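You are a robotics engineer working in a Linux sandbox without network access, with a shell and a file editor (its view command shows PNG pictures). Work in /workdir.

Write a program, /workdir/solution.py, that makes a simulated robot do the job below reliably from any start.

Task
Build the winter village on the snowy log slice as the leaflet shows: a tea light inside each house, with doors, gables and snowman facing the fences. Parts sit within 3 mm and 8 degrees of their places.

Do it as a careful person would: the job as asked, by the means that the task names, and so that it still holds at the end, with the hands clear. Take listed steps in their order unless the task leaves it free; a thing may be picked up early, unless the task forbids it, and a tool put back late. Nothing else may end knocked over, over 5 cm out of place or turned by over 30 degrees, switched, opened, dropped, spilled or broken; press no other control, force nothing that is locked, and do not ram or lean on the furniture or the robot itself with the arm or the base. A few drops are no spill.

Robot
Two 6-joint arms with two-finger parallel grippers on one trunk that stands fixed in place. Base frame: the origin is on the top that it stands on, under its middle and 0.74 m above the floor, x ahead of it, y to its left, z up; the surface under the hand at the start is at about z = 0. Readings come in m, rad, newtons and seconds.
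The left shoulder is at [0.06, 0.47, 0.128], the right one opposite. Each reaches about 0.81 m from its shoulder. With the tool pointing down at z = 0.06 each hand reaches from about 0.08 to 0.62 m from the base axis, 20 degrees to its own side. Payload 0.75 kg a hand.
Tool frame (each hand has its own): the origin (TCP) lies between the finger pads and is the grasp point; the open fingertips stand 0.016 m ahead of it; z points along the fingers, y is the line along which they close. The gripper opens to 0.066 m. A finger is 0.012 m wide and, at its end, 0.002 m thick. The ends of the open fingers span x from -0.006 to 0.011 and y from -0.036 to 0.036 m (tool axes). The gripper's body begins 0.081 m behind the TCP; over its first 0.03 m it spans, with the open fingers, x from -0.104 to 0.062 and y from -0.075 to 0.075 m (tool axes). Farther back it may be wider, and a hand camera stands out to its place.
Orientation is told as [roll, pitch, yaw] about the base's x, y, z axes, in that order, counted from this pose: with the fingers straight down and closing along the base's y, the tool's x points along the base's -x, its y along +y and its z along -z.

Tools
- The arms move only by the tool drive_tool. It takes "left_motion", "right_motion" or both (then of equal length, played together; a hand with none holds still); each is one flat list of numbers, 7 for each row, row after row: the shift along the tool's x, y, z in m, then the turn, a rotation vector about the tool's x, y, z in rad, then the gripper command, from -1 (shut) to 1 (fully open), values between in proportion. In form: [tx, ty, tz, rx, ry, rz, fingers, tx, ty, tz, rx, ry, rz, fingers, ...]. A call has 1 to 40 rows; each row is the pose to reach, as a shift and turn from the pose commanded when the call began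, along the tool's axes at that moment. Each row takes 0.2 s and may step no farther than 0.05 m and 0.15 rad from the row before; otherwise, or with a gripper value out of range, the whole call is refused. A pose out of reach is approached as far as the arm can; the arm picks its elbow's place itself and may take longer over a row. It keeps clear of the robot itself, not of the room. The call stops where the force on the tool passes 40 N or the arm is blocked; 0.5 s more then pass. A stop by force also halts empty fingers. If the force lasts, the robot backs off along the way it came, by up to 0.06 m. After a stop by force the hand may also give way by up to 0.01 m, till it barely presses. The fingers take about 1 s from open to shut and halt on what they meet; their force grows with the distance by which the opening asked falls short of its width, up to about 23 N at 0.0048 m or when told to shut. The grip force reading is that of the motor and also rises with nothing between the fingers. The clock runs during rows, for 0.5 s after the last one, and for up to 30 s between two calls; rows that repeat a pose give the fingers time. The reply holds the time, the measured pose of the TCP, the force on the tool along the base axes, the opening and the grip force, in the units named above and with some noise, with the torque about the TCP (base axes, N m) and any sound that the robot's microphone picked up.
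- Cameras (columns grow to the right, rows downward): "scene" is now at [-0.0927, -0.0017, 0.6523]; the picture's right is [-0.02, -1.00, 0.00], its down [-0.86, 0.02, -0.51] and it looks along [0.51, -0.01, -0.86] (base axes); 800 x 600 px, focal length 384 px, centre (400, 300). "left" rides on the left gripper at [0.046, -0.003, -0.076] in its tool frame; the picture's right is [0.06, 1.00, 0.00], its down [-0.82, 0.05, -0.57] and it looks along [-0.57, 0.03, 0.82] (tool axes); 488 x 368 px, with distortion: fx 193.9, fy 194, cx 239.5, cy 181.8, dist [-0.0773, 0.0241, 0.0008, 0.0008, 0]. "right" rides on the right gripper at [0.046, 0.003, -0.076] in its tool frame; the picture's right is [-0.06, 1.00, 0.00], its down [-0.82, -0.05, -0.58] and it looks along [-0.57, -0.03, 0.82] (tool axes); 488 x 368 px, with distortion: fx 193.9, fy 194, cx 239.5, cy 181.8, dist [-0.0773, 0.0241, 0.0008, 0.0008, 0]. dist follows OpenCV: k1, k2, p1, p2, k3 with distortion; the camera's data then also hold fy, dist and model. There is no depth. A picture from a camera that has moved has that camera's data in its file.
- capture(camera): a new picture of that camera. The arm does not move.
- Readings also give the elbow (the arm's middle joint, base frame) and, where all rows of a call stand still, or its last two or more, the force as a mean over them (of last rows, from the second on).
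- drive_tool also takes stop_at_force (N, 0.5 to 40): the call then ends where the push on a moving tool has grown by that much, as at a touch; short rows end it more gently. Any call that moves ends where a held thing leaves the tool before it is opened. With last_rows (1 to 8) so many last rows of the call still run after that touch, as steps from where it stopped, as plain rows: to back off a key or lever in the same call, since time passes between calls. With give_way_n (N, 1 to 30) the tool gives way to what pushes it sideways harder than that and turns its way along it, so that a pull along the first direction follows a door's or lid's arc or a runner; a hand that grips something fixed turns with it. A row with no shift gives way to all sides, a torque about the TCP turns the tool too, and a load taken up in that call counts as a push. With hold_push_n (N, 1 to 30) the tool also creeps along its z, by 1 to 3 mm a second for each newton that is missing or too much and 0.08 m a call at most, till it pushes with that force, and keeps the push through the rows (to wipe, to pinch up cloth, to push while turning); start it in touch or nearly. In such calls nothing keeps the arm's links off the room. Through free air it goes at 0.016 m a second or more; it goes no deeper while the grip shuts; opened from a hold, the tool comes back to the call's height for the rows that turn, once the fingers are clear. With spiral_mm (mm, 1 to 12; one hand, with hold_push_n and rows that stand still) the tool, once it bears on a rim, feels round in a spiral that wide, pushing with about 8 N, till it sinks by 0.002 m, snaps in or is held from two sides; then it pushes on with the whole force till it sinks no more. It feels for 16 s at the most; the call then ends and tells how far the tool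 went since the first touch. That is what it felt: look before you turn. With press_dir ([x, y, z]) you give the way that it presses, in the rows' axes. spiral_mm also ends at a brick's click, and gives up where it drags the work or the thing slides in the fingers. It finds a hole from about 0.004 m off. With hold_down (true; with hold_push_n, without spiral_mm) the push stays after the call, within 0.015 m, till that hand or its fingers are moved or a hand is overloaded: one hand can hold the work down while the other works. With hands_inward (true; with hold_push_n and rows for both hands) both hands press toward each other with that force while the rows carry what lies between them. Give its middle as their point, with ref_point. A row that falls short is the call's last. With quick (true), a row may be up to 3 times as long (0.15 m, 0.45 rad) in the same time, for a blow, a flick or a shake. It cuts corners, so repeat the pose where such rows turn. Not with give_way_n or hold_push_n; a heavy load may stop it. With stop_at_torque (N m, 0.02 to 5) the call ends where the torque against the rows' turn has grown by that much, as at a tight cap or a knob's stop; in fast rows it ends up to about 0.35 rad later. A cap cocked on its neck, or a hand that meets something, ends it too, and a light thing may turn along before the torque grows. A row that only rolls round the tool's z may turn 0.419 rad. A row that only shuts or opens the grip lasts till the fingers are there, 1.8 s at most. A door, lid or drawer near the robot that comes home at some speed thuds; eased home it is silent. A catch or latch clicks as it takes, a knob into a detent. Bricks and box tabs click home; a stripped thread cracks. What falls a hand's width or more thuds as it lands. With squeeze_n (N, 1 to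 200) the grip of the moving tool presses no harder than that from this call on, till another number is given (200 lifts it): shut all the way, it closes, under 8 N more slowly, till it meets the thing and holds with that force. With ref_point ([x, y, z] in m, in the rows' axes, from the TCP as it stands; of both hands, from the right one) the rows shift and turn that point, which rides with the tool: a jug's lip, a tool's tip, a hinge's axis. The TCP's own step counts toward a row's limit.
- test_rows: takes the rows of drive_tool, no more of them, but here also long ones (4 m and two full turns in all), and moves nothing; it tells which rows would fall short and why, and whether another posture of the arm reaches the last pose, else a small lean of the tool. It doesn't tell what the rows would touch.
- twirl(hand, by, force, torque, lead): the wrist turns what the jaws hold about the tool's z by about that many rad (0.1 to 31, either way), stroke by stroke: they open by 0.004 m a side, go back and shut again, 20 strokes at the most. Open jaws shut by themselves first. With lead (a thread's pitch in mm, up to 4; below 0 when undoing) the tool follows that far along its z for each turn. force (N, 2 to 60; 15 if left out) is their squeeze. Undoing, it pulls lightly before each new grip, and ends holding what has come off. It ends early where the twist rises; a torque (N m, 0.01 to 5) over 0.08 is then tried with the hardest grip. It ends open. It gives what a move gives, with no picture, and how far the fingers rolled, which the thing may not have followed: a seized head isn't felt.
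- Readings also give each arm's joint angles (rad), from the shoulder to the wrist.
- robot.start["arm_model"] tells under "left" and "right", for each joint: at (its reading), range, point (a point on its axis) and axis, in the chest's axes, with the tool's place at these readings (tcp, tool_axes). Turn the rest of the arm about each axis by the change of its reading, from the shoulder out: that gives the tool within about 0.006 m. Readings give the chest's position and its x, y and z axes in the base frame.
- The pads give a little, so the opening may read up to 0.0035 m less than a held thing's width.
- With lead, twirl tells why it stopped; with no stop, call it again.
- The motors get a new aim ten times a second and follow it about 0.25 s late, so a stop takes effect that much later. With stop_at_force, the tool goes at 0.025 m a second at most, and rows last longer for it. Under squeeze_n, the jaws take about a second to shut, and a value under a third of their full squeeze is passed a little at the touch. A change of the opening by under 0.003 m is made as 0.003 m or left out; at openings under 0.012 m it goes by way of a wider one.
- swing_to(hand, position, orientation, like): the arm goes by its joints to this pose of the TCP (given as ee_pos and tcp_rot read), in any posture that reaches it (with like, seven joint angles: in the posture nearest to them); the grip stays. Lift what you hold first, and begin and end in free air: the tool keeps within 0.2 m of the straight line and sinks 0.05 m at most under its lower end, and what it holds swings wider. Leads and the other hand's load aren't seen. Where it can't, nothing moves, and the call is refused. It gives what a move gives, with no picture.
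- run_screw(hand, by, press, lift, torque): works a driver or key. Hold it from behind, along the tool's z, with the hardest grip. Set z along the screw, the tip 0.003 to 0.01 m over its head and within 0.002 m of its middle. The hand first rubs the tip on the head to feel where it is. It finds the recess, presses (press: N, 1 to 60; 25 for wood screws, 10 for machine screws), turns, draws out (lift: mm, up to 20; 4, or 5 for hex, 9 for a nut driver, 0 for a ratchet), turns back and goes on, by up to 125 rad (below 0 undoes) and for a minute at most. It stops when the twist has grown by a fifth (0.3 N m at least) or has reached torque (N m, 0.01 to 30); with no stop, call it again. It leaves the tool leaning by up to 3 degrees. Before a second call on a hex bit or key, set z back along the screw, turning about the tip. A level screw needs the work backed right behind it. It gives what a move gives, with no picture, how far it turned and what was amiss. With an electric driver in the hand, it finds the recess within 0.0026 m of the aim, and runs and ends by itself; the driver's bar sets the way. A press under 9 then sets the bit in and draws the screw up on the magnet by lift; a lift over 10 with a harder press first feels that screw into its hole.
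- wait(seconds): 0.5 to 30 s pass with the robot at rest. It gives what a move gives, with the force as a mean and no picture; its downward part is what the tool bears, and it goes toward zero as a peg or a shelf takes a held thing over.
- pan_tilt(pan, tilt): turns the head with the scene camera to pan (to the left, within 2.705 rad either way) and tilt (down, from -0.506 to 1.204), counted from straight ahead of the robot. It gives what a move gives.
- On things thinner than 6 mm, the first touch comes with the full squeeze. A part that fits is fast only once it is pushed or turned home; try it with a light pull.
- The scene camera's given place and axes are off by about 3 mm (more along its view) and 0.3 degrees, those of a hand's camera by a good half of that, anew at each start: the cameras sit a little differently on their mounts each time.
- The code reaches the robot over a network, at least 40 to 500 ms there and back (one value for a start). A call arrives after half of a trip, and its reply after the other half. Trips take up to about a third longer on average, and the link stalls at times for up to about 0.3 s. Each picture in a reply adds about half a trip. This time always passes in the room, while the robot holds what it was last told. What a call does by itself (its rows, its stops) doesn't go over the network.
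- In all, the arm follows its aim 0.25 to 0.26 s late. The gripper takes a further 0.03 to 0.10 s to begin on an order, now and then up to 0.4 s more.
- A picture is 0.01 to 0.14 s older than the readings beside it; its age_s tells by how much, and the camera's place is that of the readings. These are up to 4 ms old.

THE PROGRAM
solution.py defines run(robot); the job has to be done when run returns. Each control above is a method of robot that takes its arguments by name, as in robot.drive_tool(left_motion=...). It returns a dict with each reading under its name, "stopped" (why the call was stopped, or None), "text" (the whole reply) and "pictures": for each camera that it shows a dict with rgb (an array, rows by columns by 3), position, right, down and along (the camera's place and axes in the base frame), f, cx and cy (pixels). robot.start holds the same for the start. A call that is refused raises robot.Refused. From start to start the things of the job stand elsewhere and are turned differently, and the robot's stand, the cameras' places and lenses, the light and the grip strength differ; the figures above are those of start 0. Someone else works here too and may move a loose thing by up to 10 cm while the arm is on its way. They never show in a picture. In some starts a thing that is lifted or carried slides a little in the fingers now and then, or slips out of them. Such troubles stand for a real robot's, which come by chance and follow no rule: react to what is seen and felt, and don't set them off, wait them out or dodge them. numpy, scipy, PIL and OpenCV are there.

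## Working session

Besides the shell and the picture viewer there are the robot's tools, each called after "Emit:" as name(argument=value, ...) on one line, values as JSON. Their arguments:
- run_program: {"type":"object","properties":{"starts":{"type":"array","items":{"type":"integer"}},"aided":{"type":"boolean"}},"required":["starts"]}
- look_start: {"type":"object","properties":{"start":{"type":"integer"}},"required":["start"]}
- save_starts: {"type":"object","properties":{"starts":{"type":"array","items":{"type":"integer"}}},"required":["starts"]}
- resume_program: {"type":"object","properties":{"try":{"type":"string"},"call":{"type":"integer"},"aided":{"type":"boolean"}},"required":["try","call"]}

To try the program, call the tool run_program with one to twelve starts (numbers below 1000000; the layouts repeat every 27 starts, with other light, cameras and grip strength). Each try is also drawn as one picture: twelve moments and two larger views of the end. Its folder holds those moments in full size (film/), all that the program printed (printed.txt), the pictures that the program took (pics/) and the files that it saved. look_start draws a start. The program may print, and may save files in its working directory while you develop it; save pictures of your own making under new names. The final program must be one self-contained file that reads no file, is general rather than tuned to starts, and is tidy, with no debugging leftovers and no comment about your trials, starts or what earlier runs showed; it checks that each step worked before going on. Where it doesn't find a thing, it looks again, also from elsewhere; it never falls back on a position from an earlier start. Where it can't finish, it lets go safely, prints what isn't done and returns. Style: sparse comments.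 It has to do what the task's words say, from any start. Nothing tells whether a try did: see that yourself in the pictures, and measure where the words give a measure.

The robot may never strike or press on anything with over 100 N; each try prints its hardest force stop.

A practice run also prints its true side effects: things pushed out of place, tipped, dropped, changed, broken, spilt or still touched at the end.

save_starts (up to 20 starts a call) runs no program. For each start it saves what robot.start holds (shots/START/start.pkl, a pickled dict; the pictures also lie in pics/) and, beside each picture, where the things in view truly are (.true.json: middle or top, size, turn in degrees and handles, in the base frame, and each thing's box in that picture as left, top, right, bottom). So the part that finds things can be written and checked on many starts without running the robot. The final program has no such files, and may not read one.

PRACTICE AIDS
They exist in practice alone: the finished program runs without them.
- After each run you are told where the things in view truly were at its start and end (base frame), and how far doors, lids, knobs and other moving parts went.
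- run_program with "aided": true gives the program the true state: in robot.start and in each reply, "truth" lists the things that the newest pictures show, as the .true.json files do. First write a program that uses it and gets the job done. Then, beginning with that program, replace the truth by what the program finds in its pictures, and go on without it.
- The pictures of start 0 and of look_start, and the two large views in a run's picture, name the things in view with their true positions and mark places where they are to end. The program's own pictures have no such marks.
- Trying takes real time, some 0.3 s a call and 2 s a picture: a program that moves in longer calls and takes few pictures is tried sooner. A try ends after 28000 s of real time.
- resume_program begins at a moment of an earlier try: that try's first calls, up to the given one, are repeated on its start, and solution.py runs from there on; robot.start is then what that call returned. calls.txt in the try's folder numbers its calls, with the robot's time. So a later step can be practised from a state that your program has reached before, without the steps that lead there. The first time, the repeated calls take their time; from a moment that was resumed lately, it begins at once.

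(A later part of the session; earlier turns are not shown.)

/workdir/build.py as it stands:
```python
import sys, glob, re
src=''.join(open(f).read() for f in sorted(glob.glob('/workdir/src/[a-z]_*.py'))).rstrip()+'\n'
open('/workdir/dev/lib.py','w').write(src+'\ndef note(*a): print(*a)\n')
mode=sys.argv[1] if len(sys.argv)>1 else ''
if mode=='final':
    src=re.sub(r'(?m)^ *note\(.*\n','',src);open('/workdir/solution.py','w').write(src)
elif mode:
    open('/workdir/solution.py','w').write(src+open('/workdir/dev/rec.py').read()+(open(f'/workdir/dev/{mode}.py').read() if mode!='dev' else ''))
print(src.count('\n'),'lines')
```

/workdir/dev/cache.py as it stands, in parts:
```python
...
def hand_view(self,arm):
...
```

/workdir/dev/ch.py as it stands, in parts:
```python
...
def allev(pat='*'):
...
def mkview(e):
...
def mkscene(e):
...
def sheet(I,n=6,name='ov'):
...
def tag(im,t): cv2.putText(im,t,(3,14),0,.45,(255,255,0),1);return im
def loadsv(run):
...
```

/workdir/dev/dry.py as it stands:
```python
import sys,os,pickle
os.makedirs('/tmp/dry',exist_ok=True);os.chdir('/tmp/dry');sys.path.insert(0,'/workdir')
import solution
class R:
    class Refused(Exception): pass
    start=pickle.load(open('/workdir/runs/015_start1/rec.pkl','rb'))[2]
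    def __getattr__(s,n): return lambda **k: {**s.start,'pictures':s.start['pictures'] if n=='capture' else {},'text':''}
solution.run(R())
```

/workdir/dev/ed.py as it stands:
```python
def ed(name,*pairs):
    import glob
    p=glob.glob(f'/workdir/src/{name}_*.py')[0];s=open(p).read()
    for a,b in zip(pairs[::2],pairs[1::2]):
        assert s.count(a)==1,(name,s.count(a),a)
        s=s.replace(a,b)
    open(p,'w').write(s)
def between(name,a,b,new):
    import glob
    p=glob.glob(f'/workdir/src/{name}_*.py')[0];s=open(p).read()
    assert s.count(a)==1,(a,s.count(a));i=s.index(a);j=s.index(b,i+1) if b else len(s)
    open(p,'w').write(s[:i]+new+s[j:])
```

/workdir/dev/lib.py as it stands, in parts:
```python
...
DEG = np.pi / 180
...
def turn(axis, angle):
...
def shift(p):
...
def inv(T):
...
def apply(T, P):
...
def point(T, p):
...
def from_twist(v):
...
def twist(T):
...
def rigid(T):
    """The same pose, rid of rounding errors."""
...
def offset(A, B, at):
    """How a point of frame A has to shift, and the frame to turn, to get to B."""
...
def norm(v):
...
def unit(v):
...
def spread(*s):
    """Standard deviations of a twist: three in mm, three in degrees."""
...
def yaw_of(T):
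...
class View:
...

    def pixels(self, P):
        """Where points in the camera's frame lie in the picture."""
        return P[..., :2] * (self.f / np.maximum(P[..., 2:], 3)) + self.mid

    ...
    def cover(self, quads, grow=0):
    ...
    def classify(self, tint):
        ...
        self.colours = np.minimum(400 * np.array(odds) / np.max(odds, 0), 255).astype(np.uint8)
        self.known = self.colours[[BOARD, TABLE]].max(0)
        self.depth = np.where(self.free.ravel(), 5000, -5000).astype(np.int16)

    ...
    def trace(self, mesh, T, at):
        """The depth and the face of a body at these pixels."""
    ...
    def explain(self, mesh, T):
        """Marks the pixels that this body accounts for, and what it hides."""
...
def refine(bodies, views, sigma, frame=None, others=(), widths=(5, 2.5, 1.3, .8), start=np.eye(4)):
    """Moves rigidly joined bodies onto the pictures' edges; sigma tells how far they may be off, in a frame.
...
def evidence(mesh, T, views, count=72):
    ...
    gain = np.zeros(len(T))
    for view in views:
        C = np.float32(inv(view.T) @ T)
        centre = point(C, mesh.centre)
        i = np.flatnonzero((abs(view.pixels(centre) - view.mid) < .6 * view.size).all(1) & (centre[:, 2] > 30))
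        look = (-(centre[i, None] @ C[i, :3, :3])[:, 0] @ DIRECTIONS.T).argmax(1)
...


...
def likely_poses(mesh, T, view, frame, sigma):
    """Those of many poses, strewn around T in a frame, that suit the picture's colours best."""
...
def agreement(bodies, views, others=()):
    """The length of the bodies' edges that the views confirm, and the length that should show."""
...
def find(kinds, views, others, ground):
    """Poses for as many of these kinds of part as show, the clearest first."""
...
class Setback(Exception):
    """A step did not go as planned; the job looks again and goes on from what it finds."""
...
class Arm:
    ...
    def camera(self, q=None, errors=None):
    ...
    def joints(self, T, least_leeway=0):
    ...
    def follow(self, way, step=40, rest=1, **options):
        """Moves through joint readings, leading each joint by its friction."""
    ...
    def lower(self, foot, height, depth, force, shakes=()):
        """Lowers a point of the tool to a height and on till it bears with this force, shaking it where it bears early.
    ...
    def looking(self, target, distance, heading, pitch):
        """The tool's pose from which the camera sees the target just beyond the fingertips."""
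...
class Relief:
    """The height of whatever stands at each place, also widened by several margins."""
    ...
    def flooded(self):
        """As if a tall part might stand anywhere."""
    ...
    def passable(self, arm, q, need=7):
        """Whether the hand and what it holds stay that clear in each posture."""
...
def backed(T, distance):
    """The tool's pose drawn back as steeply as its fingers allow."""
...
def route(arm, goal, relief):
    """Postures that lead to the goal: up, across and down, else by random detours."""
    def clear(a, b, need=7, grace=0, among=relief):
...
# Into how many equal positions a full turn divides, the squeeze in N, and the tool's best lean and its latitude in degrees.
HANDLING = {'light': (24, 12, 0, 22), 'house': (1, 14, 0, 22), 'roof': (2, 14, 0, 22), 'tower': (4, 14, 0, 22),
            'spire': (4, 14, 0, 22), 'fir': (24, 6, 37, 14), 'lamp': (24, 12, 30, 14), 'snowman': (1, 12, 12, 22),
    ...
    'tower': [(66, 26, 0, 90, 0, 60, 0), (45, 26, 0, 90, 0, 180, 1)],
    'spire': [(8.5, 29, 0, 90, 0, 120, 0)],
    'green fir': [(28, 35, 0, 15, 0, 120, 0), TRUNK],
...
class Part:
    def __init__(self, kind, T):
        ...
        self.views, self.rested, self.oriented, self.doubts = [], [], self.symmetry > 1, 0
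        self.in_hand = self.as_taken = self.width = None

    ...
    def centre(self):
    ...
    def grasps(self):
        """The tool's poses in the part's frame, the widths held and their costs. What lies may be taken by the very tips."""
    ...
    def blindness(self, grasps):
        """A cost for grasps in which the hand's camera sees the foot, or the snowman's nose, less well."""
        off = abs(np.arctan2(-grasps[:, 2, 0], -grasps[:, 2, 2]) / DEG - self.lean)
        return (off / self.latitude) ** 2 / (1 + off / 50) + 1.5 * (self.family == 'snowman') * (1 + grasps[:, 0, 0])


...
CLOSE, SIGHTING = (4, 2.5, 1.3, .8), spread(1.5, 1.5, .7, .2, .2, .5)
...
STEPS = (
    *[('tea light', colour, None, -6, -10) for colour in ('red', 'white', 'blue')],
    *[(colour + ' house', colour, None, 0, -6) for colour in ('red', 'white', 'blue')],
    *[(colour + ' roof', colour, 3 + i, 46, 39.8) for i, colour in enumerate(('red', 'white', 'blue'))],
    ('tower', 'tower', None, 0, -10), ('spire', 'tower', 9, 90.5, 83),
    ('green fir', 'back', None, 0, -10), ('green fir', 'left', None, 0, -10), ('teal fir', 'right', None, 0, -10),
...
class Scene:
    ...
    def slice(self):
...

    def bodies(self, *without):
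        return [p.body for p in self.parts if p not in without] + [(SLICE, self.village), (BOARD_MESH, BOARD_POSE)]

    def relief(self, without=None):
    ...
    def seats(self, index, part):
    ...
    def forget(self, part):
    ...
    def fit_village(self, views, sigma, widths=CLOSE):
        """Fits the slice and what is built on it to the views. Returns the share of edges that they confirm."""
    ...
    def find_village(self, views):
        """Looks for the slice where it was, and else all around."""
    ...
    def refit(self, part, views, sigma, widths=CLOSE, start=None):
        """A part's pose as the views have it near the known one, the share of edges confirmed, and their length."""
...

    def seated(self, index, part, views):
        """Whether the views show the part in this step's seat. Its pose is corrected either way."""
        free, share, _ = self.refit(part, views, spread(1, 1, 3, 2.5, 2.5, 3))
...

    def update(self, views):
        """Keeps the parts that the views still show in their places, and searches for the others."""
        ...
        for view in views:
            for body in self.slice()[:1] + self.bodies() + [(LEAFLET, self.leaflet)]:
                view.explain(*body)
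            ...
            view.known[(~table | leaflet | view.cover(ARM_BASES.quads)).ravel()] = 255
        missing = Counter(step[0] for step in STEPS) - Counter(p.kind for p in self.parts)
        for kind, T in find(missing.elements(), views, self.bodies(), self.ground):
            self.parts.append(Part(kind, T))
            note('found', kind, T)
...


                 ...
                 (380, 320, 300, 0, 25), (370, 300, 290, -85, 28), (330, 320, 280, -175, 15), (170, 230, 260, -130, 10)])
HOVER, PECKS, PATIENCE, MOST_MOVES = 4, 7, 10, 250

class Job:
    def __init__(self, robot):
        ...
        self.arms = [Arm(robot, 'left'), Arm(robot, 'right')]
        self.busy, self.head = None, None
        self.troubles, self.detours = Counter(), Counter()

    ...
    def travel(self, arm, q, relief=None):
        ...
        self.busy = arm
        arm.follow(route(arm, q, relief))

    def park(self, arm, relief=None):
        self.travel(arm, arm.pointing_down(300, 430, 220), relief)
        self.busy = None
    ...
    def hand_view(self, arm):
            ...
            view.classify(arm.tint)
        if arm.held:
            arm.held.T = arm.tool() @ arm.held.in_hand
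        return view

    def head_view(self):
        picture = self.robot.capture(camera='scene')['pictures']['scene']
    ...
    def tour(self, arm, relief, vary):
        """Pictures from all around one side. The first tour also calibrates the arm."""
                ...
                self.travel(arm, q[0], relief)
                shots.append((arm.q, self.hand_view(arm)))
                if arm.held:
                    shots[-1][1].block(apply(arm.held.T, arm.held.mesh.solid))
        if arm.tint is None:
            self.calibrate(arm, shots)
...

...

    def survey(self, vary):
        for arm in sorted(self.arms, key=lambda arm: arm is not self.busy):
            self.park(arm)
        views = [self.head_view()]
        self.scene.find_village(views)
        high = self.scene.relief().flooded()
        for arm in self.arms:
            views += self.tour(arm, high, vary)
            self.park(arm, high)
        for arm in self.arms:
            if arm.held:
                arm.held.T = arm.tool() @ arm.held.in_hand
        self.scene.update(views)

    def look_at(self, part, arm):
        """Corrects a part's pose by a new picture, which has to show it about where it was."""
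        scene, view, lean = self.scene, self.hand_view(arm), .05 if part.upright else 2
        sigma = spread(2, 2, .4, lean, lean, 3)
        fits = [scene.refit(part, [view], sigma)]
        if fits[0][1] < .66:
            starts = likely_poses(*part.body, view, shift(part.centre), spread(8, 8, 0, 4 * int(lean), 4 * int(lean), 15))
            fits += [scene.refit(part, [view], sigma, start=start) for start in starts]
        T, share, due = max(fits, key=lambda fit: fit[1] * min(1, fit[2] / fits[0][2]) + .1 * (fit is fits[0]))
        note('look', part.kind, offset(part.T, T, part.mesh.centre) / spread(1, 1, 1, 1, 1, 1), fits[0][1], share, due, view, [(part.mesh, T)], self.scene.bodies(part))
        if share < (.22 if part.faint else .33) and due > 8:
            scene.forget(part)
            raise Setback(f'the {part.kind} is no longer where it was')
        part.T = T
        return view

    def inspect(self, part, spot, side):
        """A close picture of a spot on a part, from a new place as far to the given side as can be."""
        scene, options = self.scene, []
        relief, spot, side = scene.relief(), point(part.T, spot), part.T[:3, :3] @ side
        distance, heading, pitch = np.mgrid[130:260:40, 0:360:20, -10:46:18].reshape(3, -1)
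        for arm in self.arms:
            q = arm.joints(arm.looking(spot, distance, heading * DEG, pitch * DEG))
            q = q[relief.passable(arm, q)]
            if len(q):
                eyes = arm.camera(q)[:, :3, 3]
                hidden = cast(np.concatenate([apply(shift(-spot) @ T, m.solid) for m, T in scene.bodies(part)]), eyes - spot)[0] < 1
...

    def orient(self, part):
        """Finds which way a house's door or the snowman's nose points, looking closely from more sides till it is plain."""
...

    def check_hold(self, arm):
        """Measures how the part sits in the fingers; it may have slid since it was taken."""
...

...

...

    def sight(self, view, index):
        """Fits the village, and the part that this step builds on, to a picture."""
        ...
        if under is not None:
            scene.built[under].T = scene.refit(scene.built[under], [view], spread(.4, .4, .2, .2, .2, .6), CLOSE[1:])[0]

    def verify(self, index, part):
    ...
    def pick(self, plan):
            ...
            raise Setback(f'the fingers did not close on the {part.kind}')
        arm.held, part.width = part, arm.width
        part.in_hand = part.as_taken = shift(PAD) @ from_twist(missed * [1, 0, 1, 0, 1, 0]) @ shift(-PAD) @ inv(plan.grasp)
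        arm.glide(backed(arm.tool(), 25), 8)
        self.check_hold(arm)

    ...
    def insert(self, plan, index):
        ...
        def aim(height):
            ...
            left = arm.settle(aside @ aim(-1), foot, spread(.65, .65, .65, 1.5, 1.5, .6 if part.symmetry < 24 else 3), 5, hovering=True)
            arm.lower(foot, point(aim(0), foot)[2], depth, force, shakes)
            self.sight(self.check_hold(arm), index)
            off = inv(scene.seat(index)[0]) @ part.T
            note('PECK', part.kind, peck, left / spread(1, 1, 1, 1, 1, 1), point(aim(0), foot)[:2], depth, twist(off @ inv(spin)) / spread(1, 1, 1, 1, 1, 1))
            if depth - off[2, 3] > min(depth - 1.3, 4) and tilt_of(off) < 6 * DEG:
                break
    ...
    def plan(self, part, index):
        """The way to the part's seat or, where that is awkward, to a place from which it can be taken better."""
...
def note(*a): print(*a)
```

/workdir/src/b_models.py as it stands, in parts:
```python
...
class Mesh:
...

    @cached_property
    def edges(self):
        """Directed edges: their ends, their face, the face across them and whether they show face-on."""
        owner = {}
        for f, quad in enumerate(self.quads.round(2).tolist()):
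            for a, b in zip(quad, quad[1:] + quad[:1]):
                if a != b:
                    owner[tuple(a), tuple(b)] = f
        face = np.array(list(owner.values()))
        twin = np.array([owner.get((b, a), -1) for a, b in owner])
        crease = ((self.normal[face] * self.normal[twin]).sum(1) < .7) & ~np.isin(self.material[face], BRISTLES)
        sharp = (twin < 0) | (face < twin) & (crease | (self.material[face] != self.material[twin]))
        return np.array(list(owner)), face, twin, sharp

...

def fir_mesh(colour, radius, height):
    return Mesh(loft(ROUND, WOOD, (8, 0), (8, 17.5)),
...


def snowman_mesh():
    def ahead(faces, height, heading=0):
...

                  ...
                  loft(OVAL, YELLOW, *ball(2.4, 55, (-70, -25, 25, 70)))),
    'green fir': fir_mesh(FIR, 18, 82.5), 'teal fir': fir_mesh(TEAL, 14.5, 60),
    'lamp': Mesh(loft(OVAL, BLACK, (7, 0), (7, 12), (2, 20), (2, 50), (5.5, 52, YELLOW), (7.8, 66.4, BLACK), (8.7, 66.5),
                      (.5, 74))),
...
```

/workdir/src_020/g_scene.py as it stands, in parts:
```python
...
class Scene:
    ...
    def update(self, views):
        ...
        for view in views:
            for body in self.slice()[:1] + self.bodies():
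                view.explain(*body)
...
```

```bash
cd /workdir && cp -r src src_021 && cat > /tmp/e.py <<'EOF'
from ed import *
between('b','def fir_mesh','def snowman_mesh','''def fir_mesh(colour, *profile):
    return Mesh(loft(ROUND, WOOD, (8, 0), (8, 20)), loft(OVAL, colour, *profile), trust=.5)


''')
ed('b',"""    'green fir': fir_mesh(FIR, 18, 82.5), 'teal fir': fir_mesh(TEAL, 14.5, 60),
""","""    'green fir': fir_mesh(FIR, (12.6, 21), (18.5, 26.5), (11.5, 54.5), (2.3, 82.5)),
    'teal fir': fir_mesh(TEAL, (12.2, 21), (14, 27), (8.7, 43.5), (2, 60)),
""")
ed('f',"'tower': (4, 14, 0, 22)","'tower': (4, 14, 12, 22)",
'''        off = abs(np.arctan2(-grasps[:, 2, 0], -grasps[:, 2, 2]) / DEG - self.lean)
        return (off / self.latitude) ** 2 / (1 + off / 50) + 1.5 * (self.family == 'snowman') * (1 + grasps[:, 0, 0])
''','''        lean = np.arctan2(-grasps[:, 2, 0], -grasps[:, 2, 2]) / DEG
        off, end_on = abs(lean - self.lean), (self.mesh.centre[2] / 16) ** 2 * np.exp(-((lean + 26) / 16) ** 2)
        return (off / self.latitude) ** 2 / (1 + off / 50) + end_on + 1.5 * (self.family == 'snowman') * (1 + grasps[:, 0, 0])
''',"self.in_hand = self.as_taken = self.width = None","self.in_hand, self.holds, self.width = None, [], 0")
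ed('c','''    def pixels(self, P):
''','''    @cached_property
    def detail(self):
        light = np.log(self.grey.sum(2) + 60)
        return cv2.GaussianBlur(light, (0, 0), .8) - cv2.GaussianBlur(light, (0, 0), 2)

    def resembles(self, other, quads):
        """Whether another picture has the same fine detail where these faces are."""
        at = cv2.erode(np.uint8(self.cover(quads)), np.ones((5, 5))) & self.free > 0
        return self.detail[at] @ other.detail[at] > .45 * norm(self.detail[at]) * norm(other.detail[at])

    def pixels(self, P):
''')
ed('g','''    def seated(self, index, part, views):
''','''    def fit_hold(self, part, view, tool, expected=()):
        """Finds how a part sits in the fingers, where it may have slid down or swung. Returns the share of edges confirmed."""
        others, pads, taken = self.bodies(part), tool @ shift(PAD), tool @ part.holds[-1]
        least = .85 * agreement([(part.mesh, taken)], [view], others)[1]
        unchanged = any(view.resembles(last, apply(taken, part.mesh.solid)) for last in part.views)

        def fit(start, sigma, widths=CLOSE):
            T = refine([(part.mesh, start)], [view], sigma, pads, others, widths)[0] @ start
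            found, due = agreement([(part.mesh, T)], [view], others)
            changes = np.array([twist(inv(pads) @ T @ inv(hold) @ shift(PAD)) for hold in part.holds])
            return found / max(due, least) - norm(changes / spread(300, 50, 300, 200, 300, 200)).min(), T

        share, part.T = fit(taken, spread(.7, .5, .5, .7, .7, 1), CLOSE[1:])
        starts = [*expected, *(tool @ hold for hold in part.holds[:-1])]
        starts += [backed(tool, -drop) @ part.holds[-1] for drop in (3, 6) if not unchanged]
        fits = [fit(start, spread(1, .5, 1, .7, 1.5, 1), CLOSE[1:]) for start in starts]
        fits.append(fit(taken, spread(3, 1, 4, 3, 10, 3), (6, *CLOSE)))
        if max(share, *(f[0] for f in fits)) < (.3 if unchanged else .45):
            starts = likely_poses(part.mesh, taken, view, pads, spread(4, 1, 5, 4, 25, 5))
            swings = pads @ turn(Y, np.array([-20, -10, 10, 20]) * DEG) @ inv(pads) @ taken
            fits += [fit(start, spread(3, 1, 3, 3, 8, 3)) for start in (*starts, *swings)]
        slid_share, slid = max(fits, key=lambda f: f[0])
        note('hold', part.kind, twist(inv(pads) @ part.T @ inv(taken) @ pads) / spread(1, 1, 1, 1, 1, 1), share, twist(inv(pads) @ slid @ inv(taken) @ pads) / spread(1, 1, 1, 1, 1, 1), slid_share, 'same' if unchanged else 'new', view, [(part.mesh, slid if slid_share > share + (.14 if unchanged else .07) else part.T)], others)
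        if slid_share > max(share + (.14 if unchanged else .07), .25):
            share, part.T = slid_share, slid
            part.holds.append(rigid(inv(tool) @ slid))
            note('SLID')
        part.views = [view]
        return max(share, .3 * unchanged)

    def seated(self, index, part, views):
''')
between('h','    def check_hold','    def sight','''    def check_hold(self, arm, *expected):
        view, part, tool = self.hand_view(arm), arm.held, arm.tool()
        share = self.scene.fit_hold(part, view, tool, expected)
        if arm.width < 1 or part.oriented and (share < .22 or abs(arm.width - part.width) > 5):
            note('width', arm.width, part.width)
            part.oriented = False
            raise Setback(f'the {part.kind} is not in the fingers as it was')
        if part.family == 'snowman':
            part.T = self.scene.refit(part, [view], SIGHTING, ())[0]
        part.in_hand = rigid(inv(tool) @ part.T)
        return view

''')
ed('h','''        arm.held, part.width = part, arm.width
        part.in_hand = part.as_taken = shift(PAD) @ from_twist(missed * [1, 0, 1, 0, 1, 0]) @ shift(-PAD) @ inv(plan.grasp)
''','''        part.in_hand = shift(PAD) @ from_twist(missed * [1, 0, 1, 0, 1, 0]) @ shift(-PAD) @ inv(plan.grasp)
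        arm.held, part.width, part.holds, part.views = part, arm.width, [part.in_hand], []
''','''            arm.lower(foot, point(aim(0), foot)[2], depth, force, shakes)
            self.sight(self.check_hold(arm), index)
''','''            arm.lower(foot, point(aim(0), foot)[2], depth, force, shakes)
            self.sight(self.check_hold(arm, scene.seat(index)[0] @ spin), index)
''',"if depth - off[2, 3] > min(depth - 1.3, 4) and","if off[2, 3] < np.clip(depth - 3.7, 1.3, 3.5 + peck) and")
EOF
dev/py /tmp/e.py; cat dev/cache.py | grep -n as_taken; python build.py x3 && python dev/names.py
cat > dev/h6.py <<'EOF'
from ch import *
import sys,collections
L=[]
lib.note=lambda *a:L.append(a)
S=collections.defaultdict(list);U=collections.defaultdict(list);t=time.time();n=0
for f in sorted(glob.glob('/workdir/cache/0*.pkl'))[int(sys.argv[1])::2]:
  st=None
  for e in allev(f.split('/')[-1][:-4]):
    if e['who'][0]!='check_hold' or e['kind']=='fence' and e['run']<'022' or e['width']<1: st=None;continue
    sc,p=mkscene(e);v=mkview(e)
    if e['who'][1]=='pick' or st is None: st=[e['as_taken']],[]
    p.holds,p.views=st;k=len(p.holds);exp=[];idx=None
    if e['who'][1]=='insert':
        idx=min(i for i in range(18) if i not in sc.built)
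        if STEPS[idx][0]==p.kind:
            seat=sc.seat(idx)[0];seat=seat@turn(Z,yaw_of(inv(seat)@p.T))
            if p.T[2,3]-seat[2,3]<sc.seat(idx)[1]+1: exp=[seat]
        else: idx=None
    L.clear();s=sc.fit_hold(p,v,e['tool'],exp);st=p.holds,p.views;S[p.family].append(s);n+=1
    if len(p.holds)>k or s<.31: a=L[0];print(e['id'],p.kind,e['who'][1],len(exp),round(a[3],2),a[4].round(0).astype(int).tolist(),round(a[5],2),a[6],'SLID' if len(p.holds)>k else '')
    if idx is not None and STEPS[idx][2] is not None:
        sc.fit_village([v],SIGHTING);u=sc.built[STEPS[idx][2]];U[u.family].append((*sc.refit(u,[v],spread(.4,.4,.2,.2,.2,.6),CLOSE[1:])[1:],e['id']))
for k,v in S.items(): print(k,len(v),np.percentile(v,[2,10,50]))
for k,v in U.items(): print(k,len(v),np.percentile([a[0] for a in v],[10,50]),np.percentile([a[1] for a in v],[10,50]),[(round(float(a),2),int(b),c) for a,b,c in sorted(v)[:8]])
print((time.time()-t)/n)
EOF
dev/two dev/h6.py
```

```text
14:      as_taken=part.as_taken if part else None,in_hand=part.in_hand if part else None,view=v,cal=[a.errors for a in self.arms]))
1876 lines
unused {'run', 'HOLE'}
unused methods []
python3.13: can't open file '/workdir/dev/dev/h6.py': [Errno 2] No such file or directory
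python3.13: can't open file '/workdir/dev/dev/h6.py': [Errno 2] No such file or directory
```

```bash
cd /workdir && sed -i 's/as_taken=part.as_taken if part else None/as_taken=(part.holds[-1] if part.holds else None) if part else None/' dev/cache.py && dev/two h6.py
```

```text
017.3:185 blue house insert 0 0.64 [0, 0, 3, 0, -2, 0] 0.72 new SLID
017.3:291 blue roof insert 0 0.38 [0, 0, 6, 1, -3, 0] 0.64 new SLID
017.3:298 blue roof insert 1 0.44 [1, 0, -5, 2, -4, 0] 0.64 new SLID
017.3:388 green fir insert 1 0.44 [0, 1, -2, 2, -5, -1] 0.52 new SLID
017.3:401 green fir pick 0 0.34 [0, 1, 2, 2, 0, 0] 0.44 new SLID
017.3:485 teal fir insert 1 0.46 [1, -1, -1, 3, 2, -1] 0.54 new SLID
017.3:501 lamp pick 0 0.29 [1, 0, -3, -1, -3, 0] 0.47 new SLID
017.3:518 lamp insert 1 0.42 [0, 1, -1, -2, 2, 0] 0.51 new SLID
018.0:350 spire insert 0 0.43 [0, 0, 4, 0, -2, 0] 0.6 new SLID
018.0:389 green fir insert 1 0.46 [0, 0, 1, 3, -6, -2] 0.6 new SLID
018.0:404 green fir pick 0 0.2 [2, 0, -4, 5, -3, -3] 0.58 new SLID
018.0:418 green fir insert 1 0.08 [-4, 0, -3, 9, -3, -5] 0.52 new SLID
018.0:457 green fir insert 1 0.37 [-1, 1, -1, 1, -7, -2] 0.45 new SLID
018.0:520 teal fir insert 0 0.52 [1, 0, -2, 0, 0, 2] 0.6 new SLID
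018.0:533 teal fir insert 0 0.26 [1, 1, -1, 4, 12, 4] 0.51 new SLID
018.0:541 teal fir insert 1 0.43 [3, 0, -3, -1, 2, 1] 0.51 new SLID
018.7:64 tea light insert 1 0.48 [2, 0, -3, 0, -3, 0] 0.62 new SLID
018.7:421 green fir insert 1 0.31 [-1, 1, -2, 2, -3, -1] 0.4 new SLID
019.11:284 blue roof insert 0 0.56 [0, 0, 5, 0, -2, 0] 0.69 new SLID
019.11:510 green fir insert 1 0.45 [3, 0, 1, 1, -4, -1] 0.53 new SLID
019.23:350 blue roof insert 1 0.45 [1, 0, -2, 1, -8, 0] 0.64 same SLID
019.5:413 green fir pick 0 0.46 [1, 0, -2, 1, -2, -1] 0.54 new SLID
019.5:439 green fir pick 0 0.46 [0, 0, -3, 0, -1, -1] 0.55 new SLID
019.5:466 green fir insert 1 0.26 [0, 0, -1, 4, 0, -2] 0.43 new SLID
019.5:475 green fir insert 1 0.07 [-4, -2, 2, 8, 10, -5] 0.44 new SLID
019.5:493 green fir insert 1 0.3 [-4, 0, -1, 3, -9, -2] 0.41 new SLID
019.5:590 teal fir insert 1 0.33 [1, 1, -2, 4, 0, -2] 0.5 new SLID
019.9:309 red roof pick 0 0.76 [-2, 0, 4, 0, 0, 0] 0.85 new SLID
light 96 [0.49 0.55 0.68]
house 131 [0.58 0.65 0.77]
roof 100 [0.47 0.57 0.69]
tower 30 [0.7  0.72 0.77]
spire 28 [0.44 0.48 0.59]
fir 107 [0.39 0.44 0.55]
lamp 36 [0.39 0.46 0.62]
snowman 26 [0.41 0.44 0.5 ]
house 79 [0.27 0.91] [0.   0.86] [(0.01, 0, '018.0:298'), (0.03, 0, '019.9:396'), (0.04, 3, '018.0:293'), (0.13, 3, '019.5:326'), (0.17, 3, '017.3:291'), (0.19, 3, '019.9:391'), (0.2, 3, '019.23:316'), (0.2, 2, '019.11:292')]
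tower 21 [0.51 0.75] [15.67 53.39] [(0.19, 8, '018.0:352'), (0.5, 8, '018.0:359'), (0.51, 22, '018.0:350'), (0.51, 37, '019.5:389'), (0.52, 15, '019.9:437'), (0.54, 42, '019.5:392'), (0.65, 71, '017.3:355'), (0.66, 29, '019.5:399')]
0.07422162952836239
017.7:61 tea light insert 1 0.5 [4, 0, -3, 0, -1, -1] 0.59 new SLID
017.7:501 green fir insert 1 0.38 [-1, 0, 4, -1, -5, -1] 0.52 new SLID
017.7:545 green fir pick 0 0.32 [-1, 0, 2, -3, -3, 0] 0.59 new SLID
017.7:560 green fir insert 1 0.58 [0, 0, -3, -1, -8, -2] 0.67 new SLID
018.17:479 green fir pick 0 0.34 [0, 0, 5, 0, 8, 0] 0.43 new SLID
018.3:232 blue house insert 0 0.65 [0, 0, 3, 0, -2, 0] 0.73 new SLID
018.3:330 blue roof insert 1 0.48 [0, 0, 0, 1, -7, 0] 0.62 same SLID
018.3:566 teal fir insert 1 0.25 [-1, 1, -1, 5, 4, -4] 0.58 new SLID
018.8:174 tea light pick 0 0.67 [-1, 0, 1, 0, 3, 0] 0.74 new SLID
018.8:514 teal fir insert 1 0.33 [-1, 1, 0, 4, -1, -2] 0.6 new SLID
019.17:220 red roof insert 0 0.3 [0, 0, 6, 0, 1, 0] 0.6 new SLID
019.17:272 blue roof insert 0 0.55 [0, 0, 1, 0, -3, 1] 0.67 new SLID
019.17:310 tower insert 1 0.68 [0, 0, 1, 1, 6, 0] 0.77 new SLID
019.17:326 spire insert 0 0.35 [1, 0, 5, 0, 1, -1] 0.51 new SLID
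019.17:339 spire insert 1 0.28 [0, 0, 0, 1, -12, 1] 0.49 new SLID
019.17:350 spire insert 1 0.45 [0, 0, -1, -1, 10, 0] 0.65 new SLID
019.17:370 spire insert 1 0.31 [0, 0, -1, 0, -12, 0] 0.52 new SLID
019.6:87 tea light insert 1 0.38 [1, 0, -1, -1, -3, 0] 0.48 new SLID
019.6:526 teal fir insert 1 0.48 [-1, 1, -3, 2, -3, -2] 0.6 new SLID
light 86 [0.47 0.53 0.68]
house 86 [0.59 0.7  0.75]
roof 80 [0.38 0.49 0.69]
tower 28 [0.69 0.71 0.77]
spire 35 [0.47 0.49 0.53]
fir 61 [0.39 0.44 0.58]
lamp 16 [0.51 0.53 0.61]
snowman 17 [0.38 0.41 0.48]
house 62 [0.34 1.  ] [0. 0.] [(0.12, 0, '018.17:299'), (0.16, 1, '019.6:300'), (0.18, 1, '019.6:311'), (0.23, 4, '018.3:317'), (0.27, 3, '019.6:303'), (0.32, 4, '019.17:282'), (0.33, 4, '018.8:374'), (0.35, 8, '018.17:289')]
tower 27 [0.21 0.65] [32.96 54.51] [(0.12, 33, '019.17:350'), (0.19, 78, '019.17:370'), (0.19, 59, '019.17:326'), (0.21, 39, '019.17:384'), (0.22, 37, '019.17:378'), (0.23, 75, '019.17:353'), (0.24, 40, '019.17:373'), (0.25, 36, '019.17:344')]
0.07478534330074245
```

```bash
cd /workdir && cat > /tmp/e.py <<'EOF'
from ed import *
ed('h','''            scene.built[under].T = scene.refit(scene.built[under], [view], spread(.4, .4, .2, .2, .2, .6), CLOSE[1:])[0]
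''','''            base = scene.built[under]
            base.T, share, due = scene.refit(base, [view], spread(.4, .4, .2, .2, .2, .6), CLOSE[1:])
            if share < .33 and due > 30:
                raise Setback(f'the {base.kind} is no longer in its place')
''')
between('g','    def seated(self','    def update','''    def seated(self, index, part, views):
        """Whether the views show the part in this step's seat; a single one has to be plain. Its pose is corrected either way."""
        free, share, _ = self.refit(part, views, spread(1, 1, 3, 2.5, 2.5, 3))
        seat = part.T = max(self.seats(index, part), key=lambda T: np.trace(inv(T) @ free))
        snug, snug_share, _ = self.refit(part, views, spread(.3, .3, .2, .3, .3, 1), CLOSE[1:])
        part.T, single = free if share > snug_share + .08 else snug, len(views) == 1
        off = offset(seat, part.T, part.mesh.centre)
        proud = offset(seat, free if single else part.T, part.mesh.centre)[2]
        note('SEATED', part.kind, offset(seat, free, part.mesh.centre) / spread(1, 1, 1, 1, 1, 1), share, offset(seat, snug, part.mesh.centre) / spread(1, 1, 1, 1, 1, 1), snug_share, views[-1], [part.body], self.bodies(part))
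        return (max(share, snug_share) > (.25 if part.faint else .38) + .1 * single and norm(off[:2]) < 3
                and proud < min(.55 * self.seat(index)[1] + .5, 3.7) and norm(off[3:5 + (part.symmetry < 24)]) < 4.5 * DEG)

''')
EOF
dev/py /tmp/e.py; python build.py x3; cat dev/b2.py; cat dev/v2.py; ls cache/sv
```

```text
1880 lines
# finder benchmark on stored surveys
from ch import *
import sys,os,lib
lib.note=lambda *a:None
runs=sorted(os.path.basename(f)[:-4] for f in glob.glob('/workdir/cache/sv/*.pkl'))
runs=runs[int(sys.argv[1])::2] if sys.argv[1] in '01' else sys.argv[1:]
os.makedirs('/workdir/cache/found',exist_ok=True)
for run in runs:
    s,V,d=loadsv(run);t=time.time();s.update(V);t=time.time()-t
    TR=[(NAME[t['name']],np.array(t['centre'])*1e3,t['tilt']) for t in truth(int(run.split('start')[1])%27) if t['name'] in NAME]
    out=[];used=set()
    for k,c,tl in TR:
        P=[p for p in s.parts if p.kind==k and norm(p.centre-c)<12]
        if not P: out.append(f'MISS {k} {c.round()}')
        else:
            used.add(P[0]);a=tilt_of(P[0].T)/DEG
            if k.endswith('house'): a=min(a,180-a)
            if norm(P[0].centre-c)>5 or abs(a-tl)>8: out.append(f'off {k} {(P[0].centre-c).round()} tilt {a:.0f}/{tl}')
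    out+=[f'EXTRA {p.kind} {p.centre.round()}' for p in s.parts if p not in used]
    print(run,len(TR),len(s.parts),round(t),'s clutter',len(s.clutter),'; '.join(out),flush=True)
    pickle.dump([(p.kind,p.T) for p in s.parts],open(f'/workdir/cache/found/{run}.pkl','wb'))
from ch import *
import sys
run=sys.argv[1];c=np.array(eval(sys.argv[2]),float);r=float(sys.argv[3]) if len(sys.argv)>3 else 90
s,V,d=loadsv(run);I=[];B=[(MESHES[k],T) for k,T in pickle.load(open(f'/workdir/cache/found/{run}.pkl','rb'))]
for i,v in enumerate(V):
    P=apply(inv(v.T),c[None]);uv=v.pixels(P)[0]
    if P[0,2]>0 and (abs(uv-v.mid)<v.size/2).all(): I.append(tag(draw(v,B+s.fixtures(),c=c,r=r,n=300,gain=1.6),str(i)))
sheet(I,5)
019_start10.pkl
019_start11.pkl
019_start17.pkl
019_start23.pkl
019_start4.pkl
019_start5.pkl
019_start6.pkl
019_start9.pkl
020_start54.pkl
020_start55.pkl
020_start56.pkl
020_start57.pkl
020_start58.pkl
020_start59.pkl
020_start60.pkl
020_start61.pkl
020_start62.pkl
021_start66.pkl
021_start67.pkl
021_start68.pkl
021_start69.pkl
021_start70.pkl
021_start72.pkl
021_start73.pkl
021_start74.pkl
```

```bash
cd /workdir && (dev/py b2.py 021_start66 021_start67 021_start68 021_start69 019_start17 > /tmp/o1 & dev/py b2.py 021_start70 021_start72 021_start73 021_start74 > /tmp/o2; wait; cat /tmp/o1 /tmp/o2)
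```

```text
021_start66 15 18 9 s clutter 630 EXTRA fence [ 209. -346.   29.]; EXTRA lamp [ 320. -205.   49.]; EXTRA snowman [ 143. -269.   28.]
021_start67 15 18 11 s clutter 331 EXTRA fence [ 210. -346.   29.]; EXTRA lamp [ 320. -206.   49.]; EXTRA snowman [ 120. -151.   28.]
021_start68 15 18 8 s clutter 305 EXTRA fence [ 210. -346.   29.]; EXTRA lamp [ 320. -206.   49.]; EXTRA snowman [  99. -279.   13.]
021_start69 15 18 9 s clutter 235 EXTRA fence [ 210. -346.   29.]; EXTRA lamp [ 320. -206.   49.]; EXTRA snowman [ 128. -110.   28.]
019_start17 15 17 10 s clutter 390 MISS green fir [600. 240.  14.]; EXTRA fence [ 210. -346.   29.]; EXTRA lamp [ 320. -205.   49.]; EXTRA snowman [ 175. -145.   40.]
021_start70 15 18 10 s clutter 289 EXTRA fence [ 210. -346.   29.]; EXTRA lamp [ 320. -206.   49.]; EXTRA snowman [ 123. -135.   28.]
021_start72 15 18 10 s clutter 206 EXTRA fence [ 210. -346.   29.]; EXTRA lamp [ 320. -206.   49.]; EXTRA snowman [ 173. -266.   40.]
021_start73 15 18 9 s clutter 539 EXTRA fence [ 210. -345.   29.]; EXTRA lamp [ 320. -206.   49.]; EXTRA snowman [ 172. -238.   40.]
021_start74 15 18 9 s clutter 374 EXTRA fence [ 210. -346.   29.]; EXTRA lamp [ 320. -206.   49.]; EXTRA snowman [ 166. -251.   40.]
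```

```bash
cd /workdir && cat > dev/c1.py <<'EOF'
from ch import *
import sys
lib.note=lambda *a:None
I=[]
for run in sys.argv[1:]:
    s,V,d=loadsv(run);s.update(V)
    h=np.clip(s.relief().heights*2,0,255).astype(np.uint8);im=np.dstack([h]*3).copy()
    for p in s.clutter:
        i,j=((p[:2]-Relief.CORNER)/1.5).astype(int);im[i-1:i+2,j-1:j+2]=255,0,0
    I.append(tag(cv2.resize(im[::-1,::-1],None,fx=.7,fy=.7),run))
sheet(I,2)
EOF
dev/py c1.py 019_start17 021_start66 021_start73 019_start23 && cp pics/ov.jpg pics/ov2.jpg && dev/py v2.py 019_start17 600,240,14 70 && echo ok
```

```text
ok
```

View /workdir/pics/ov2.jpg

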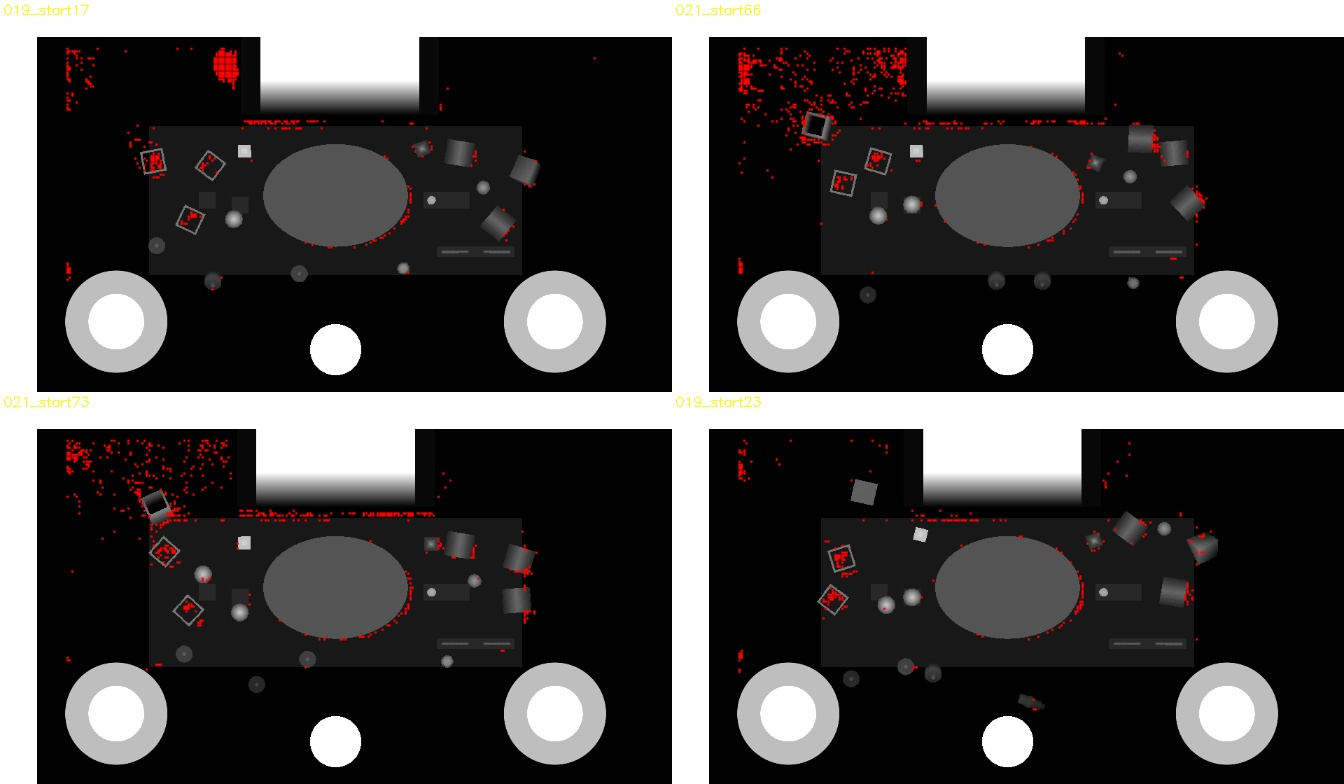

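View /workdir/pics/ov.jpg

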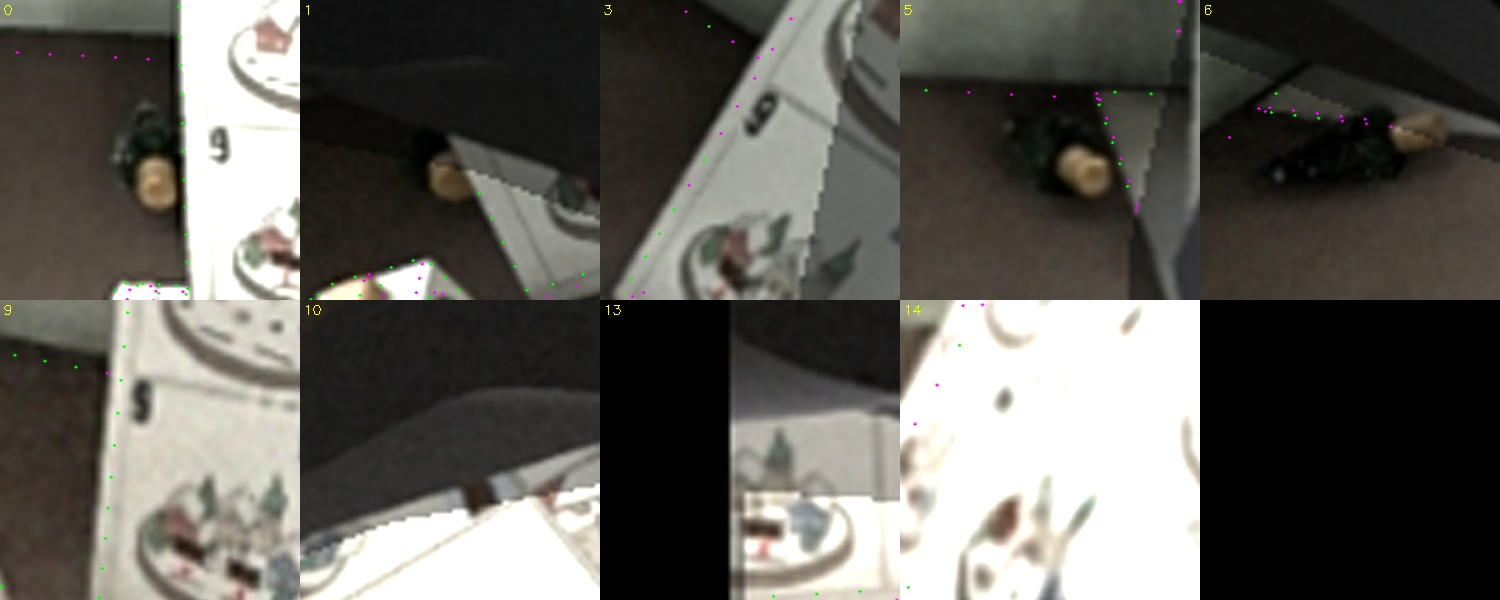

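```bash
cd /workdir && grep -H "settle" runs/018*/log.txt runs/019*/log.txt runs/021*/log.txt | python -c "
import sys,re,numpy as np
R=[]
for l in sys.stdin:
    g=re.findall(r'\[([^\]]*)\]',l);v=np.array(list(map(float,g[2].split())));R.append((abs(v).max(),l[5:160].strip()))
R.sort();print(len(R),np.percentile([r[0] for r in R],[50,90,99]))
for r in R[-10:]: print(r[1])
"; grep -h "Setback" runs/018*/log.txt runs/019*/log.txt runs/021*/log.txt | cut -c1-80 | sort | uniq -c | sort -rn
```

```text
2175 [ 4.8   10.7   33.552]
019_start23/log.txt:[528] settle [-1.0 1.7 -0.3 1.3 -0.3 -0.3] [3.6 0.0 0.0 0.0 0.0 45.6] [-2.4 15.4 4.9 5.6 -4.1 -4.6]
018_start3/log.txt:[557] settle [0.8 1.3 -0.3 1.1 -1.0 -0.9] [5.9 0.0 0.0 -15.5 0.0 47.2] [-0.1 17.5 3.6 -2.7 -1.3 6.0]
019_start11/log.txt:[589] settle [-0.2 1.9 -0.2 0.5 -0.3 -0.1] [0.0 0.0 0.0 8.5 0.0 -50.5] [-2.3 20.9 2.2 4.8 -0.8 -2.9]
019_start23/log.txt:[556] settle [0.3 1.6 -0.2 0.1 -0.1 0.1] [0.0 0.0 0.0 6.7 0.0 -51.9] [-1.8 18.7 4.6 5.3 -7.2 -1.9]
021_start70/log.txt:[54] settle [0.5 0.8 -0.2 0.1 -2.9 -0.0] [21.3 0.0 0.0 -52.4 0.0 28.4] [-0.2 -21.5 -5.7 4.1 6.7 -2.5]
021_start69/log.txt:[81] settle [1.3 0.7 -0.2 0.0 -2.6 -1.0] [22.5 0.0 0.0 -53.6 0.0 59.1] [-1.0 19.7 0.9 3.3 -2.4 5.4]
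021_start66/log.txt:[54] settle [2.3 0.3 -0.2 0.0 -7.0 0.0] [43.7 0.0 0.0 -121.6 6.2 61.8] [-1.6 -22.4 0.5 0.9 -6.4 2.8]
021_start69/log.txt:[92] settle [-2.9 0.3 0.2 -0.1 7.9 1.1] [-56.5 0.0 0.0 140.1 -9.2 -126.5] [2.3 -20.5 4.6 1.2 -3.1 -2.0]
018_start0/log.txt:[533] settle [-3.3 2.2 -0.3 0.3 8.7 -0.4] [-39.2 -0.0 0.0 106.8 -87.2 -146.8] [-2.7 -18.0 -3.5 0.3 -7.7 4.3]
019_start6/log.txt:[693] settle [0.4 4.2 -1.0 13.9 0.7 -1.1] [-49.5 -0.0 242.1 110.6 -310.2 -59.5] [0.8 -19.1 -3.2 2.7 -7.1 -0.6]
      8 Setback: the tea light is no longer where it was
      7 Setback: no way to bring the fence to its place
      5 Setback: the tower is no longer where it was
      5 Setback: no free way for the hand
      4 Setback: the snowman is not to be seen
      4 Setback: no way to bring the white house to its place
      2 Setback: the spire is no longer where it was
      2 Setback: the green fir does not sit in its place
      2 Setback: no way to bring the spire to its place
      1 Setback: the white house is no longer where it was
      1 Setback: the tea light is not to be seen
      1 Setback: the red roof is no longer where it was
      1 Setback: the fence is no longer where it was
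      1 Setback: the blue house is no longer where it was
      1 Setback: stopped in row 7 (right hand): the held thing left the tool; the comman
      1 Setback: stopped in row 7 (right hand): the force on the tool passed its limit a
      1 Setback: stopped in row 6 (right hand): the held thing left the tool; the comman
      1 Setback: stopped in row 5 (left hand): the held thing left the tool; the command
      1 Setback: stopped in row 21 (right hand): the force on the tool passed its limit 
      1 Setback: stopped in row 20 (right hand): the force on the tool passed its limit 
      1 Setback: stopped in row 18 (right hand): the force on the tool passed its limit 
      1 Setback: a pose is out of reach
```

```bash
cd /workdir && cat > /tmp/e.py <<'EOF'
from ed import *
ed('c','''        self.known = self.colours[[BOARD, TABLE]].max(0)
''','''        self.reset()

    def reset(self):
        self.known = self.colours[[BOARD, TABLE]].max(0)
''')
ed('f',"'spire': [(8.5, 29, 0, 90, 0, 120, 0)]","'spire': [(8.5, 29, 0, 90, 0, 120, 0), (24, 15.5, 0, 90, 0, 120, 9)]")
ed('g','''        for view in views:
            for body in self.slice()[:1] + self.bodies() + [(LEAFLET, self.leaflet)]:
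''','''        for view in views:
            view.reset()
            for body in self.slice()[:1] + self.bodies() + [(LEAFLET, self.leaflet)]:
''','''        missing = Counter(step[0] for step in STEPS) - Counter(p.kind for p in self.parts)
        for kind, T in find(missing.elements(), views, self.bodies(), self.ground):
''','''        for kind, T in find(self.missing(), views, self.bodies(), self.ground):
''','''    def bodies(self, *without):
''','''    def missing(self):
        return list((Counter(step[0] for step in STEPS) - Counter(p.kind for p in self.parts)).elements())

    def heaps(self):
        """The middles of the densest patches of clutter."""
        crowd, heaps = cKDTree(self.clutter).query_ball_point(self.clutter, 16, return_length=True), []
        while len(heaps) < 3 and crowd.max(initial=0) > 9:
            heaps.append(self.clutter[crowd.argmax()])
            crowd *= norm(self.clutter - heaps[-1]) > 90
        return heaps

    def bodies(self, *without):
''')
between('h','    def survey(self','    def orient','''    def survey(self, vary):
        """Finds the parts anew from all around. If some don't show, looks closer at what is not accounted for."""
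        scene = self.scene
        for arm in sorted(self.arms, key=lambda arm: arm is not self.busy):
            self.park(arm)
        views = [self.head_view()]
        scene.find_village(views)
        views, self.surprises, high = views + self.surprises, [], scene.relief().flooded()
        for arm in self.arms:
            views += self.tour(arm, high, vary)
            self.park(arm, high)
        scene.update(views)
        if scene.missing() and scene.heaps():
            for spot, side in itertools.product(scene.heaps(), (Z, unit(Z + Y), unit(Z - Y))):
                with suppress(Setback):
                    views.append(self.far_view(self.face(spot, side, high, views)))
            scene.update(views)

    def look_at(self, part, arm):
        """Corrects a part's pose by a new picture, which has to show it about where it was."""
        scene, view, lean = self.scene, self.hand_view(arm), .05 if part.upright else 2
        sigma = spread(2, 2, .4, lean, lean, 3)
        fits = [scene.refit(part, [view], sigma)]
        if fits[0][1] < .66:
            starts = likely_poses(*part.body, view, shift(part.centre), spread(8, 8, 0, 4 * int(lean), 4 * int(lean), 15))
            fits += [scene.refit(part, [view], sigma, start=start) for start in starts]
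        T, share, due = max(fits, key=lambda fit: fit[1] * min(1, fit[2] / fits[0][2]) + .1 * (fit is fits[0]))
        note('look', part.kind, offset(part.T, T, part.mesh.centre) / spread(1, 1, 1, 1, 1, 1), fits[0][1], share, due, view, [(part.mesh, T)], self.scene.bodies(part))
        if share < (.22 if part.faint else .33) and due > 8:
            scene.forget(part)
            self.surprises = [view]
            raise Setback(f'the {part.kind} is no longer where it was')
        part.T = T
        return view

    def face(self, spot, side, relief, views, *without):
        """Brings a hand's camera near a spot, to a new place as far to the given side as can be. Returns that arm."""
        distance, heading, pitch = np.mgrid[130:300:40, 0:360:20, -10:46:18].reshape(3, -1)
        faces, options = np.concatenate([apply(shift(-spot) @ T, m.solid) for m, T in self.scene.bodies(*without)]), []
        for arm in self.arms:
            q = arm.joints(arm.looking(spot, distance, heading * DEG, pitch * DEG))
            q = q[relief.passable(arm, q)]
            if len(q):
                eyes = arm.camera(q)[:, :3, 3]
                score = unit(eyes - spot) @ side - norm(eyes - spot) / 500 - (cast(faces, eyes - spot)[0] < 1)
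                score += .2 * (arm is self.busy) - .4 * sum(norm(eyes - view.T[:3, 3]) < 60 for view in views)
                options.append((score.max(), arm, q[score.argmax()]))
        if not options:
            raise Setback('no place to look from')
        _, arm, q = max(options, key=lambda option: option[0])
        self.travel(arm, q, relief)
        return arm

    def inspect(self, part, spot, side):
        """A close picture of a spot on a part."""
        scene = self.scene
        view = self.look_at(part, self.face(point(part.T, spot), part.T[:3, :3] @ side, scene.relief(), part.views, part))
        for body in scene.bodies(part)[:-3]:
            view.explain(*body)
        return view

''')
ed('g',"+ [(SLICE, self.village), (BOARD_MESH, BOARD_POSE)]\n","+ [(SLICE, self.village), (BOARD_MESH, BOARD_POSE), (LEAFLET, self.leaflet)]\n",
"self.slice()[:1] + self.bodies() + [(LEAFLET, self.leaflet)]:","self.slice()[:1] + self.bodies():")
ed('h',"self.busy, self.head = None, None","self.busy, self.head, self.surprises = None, None, []",
'''        if arm.held:
            arm.held.T = arm.tool() @ arm.held.in_hand
        return view

''','''        return view

    def far_view(self, arm):
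        """A picture past what the hand holds."""
        view = self.hand_view(arm)
        if arm.held:
            view.block(apply(arm.held.T, arm.held.mesh.solid))
        return view

''','''        arm.follow(route(arm, q, relief))
''','''        arm.follow(route(arm, q, relief))
        if arm.held:
            arm.held.T = arm.tool() @ arm.held.in_hand
''','''                shots.append((arm.q, self.hand_view(arm)))
                if arm.held:
                    shots[-1][1].block(apply(arm.held.T, arm.held.mesh.solid))
''','''                shots.append((arm.q, self.far_view(arm)))
''','''            self.sight(self.check_hold(arm), index)
            foot, aside''','''            holds = len(part.holds)
            self.sight(self.check_hold(arm), index)
            if len(part.holds) > holds:
                continue
            foot, aside''',"HOVER, PECKS, PATIENCE, MOST_MOVES = 4, 7,","HOVER, PECKS, PATIENCE, MOST_MOVES = 4, 9,")
EOF
dev/py /tmp/e.py; python build.py x3 && python dev/names.py; timeout 100 python dev/dry.py | tail -3
```

```text
1910 lines
unused {'run', 'HOLE'}
unused methods []
Not done: the fence (right slot).
END calls 229 wall 46 in calls 0
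```

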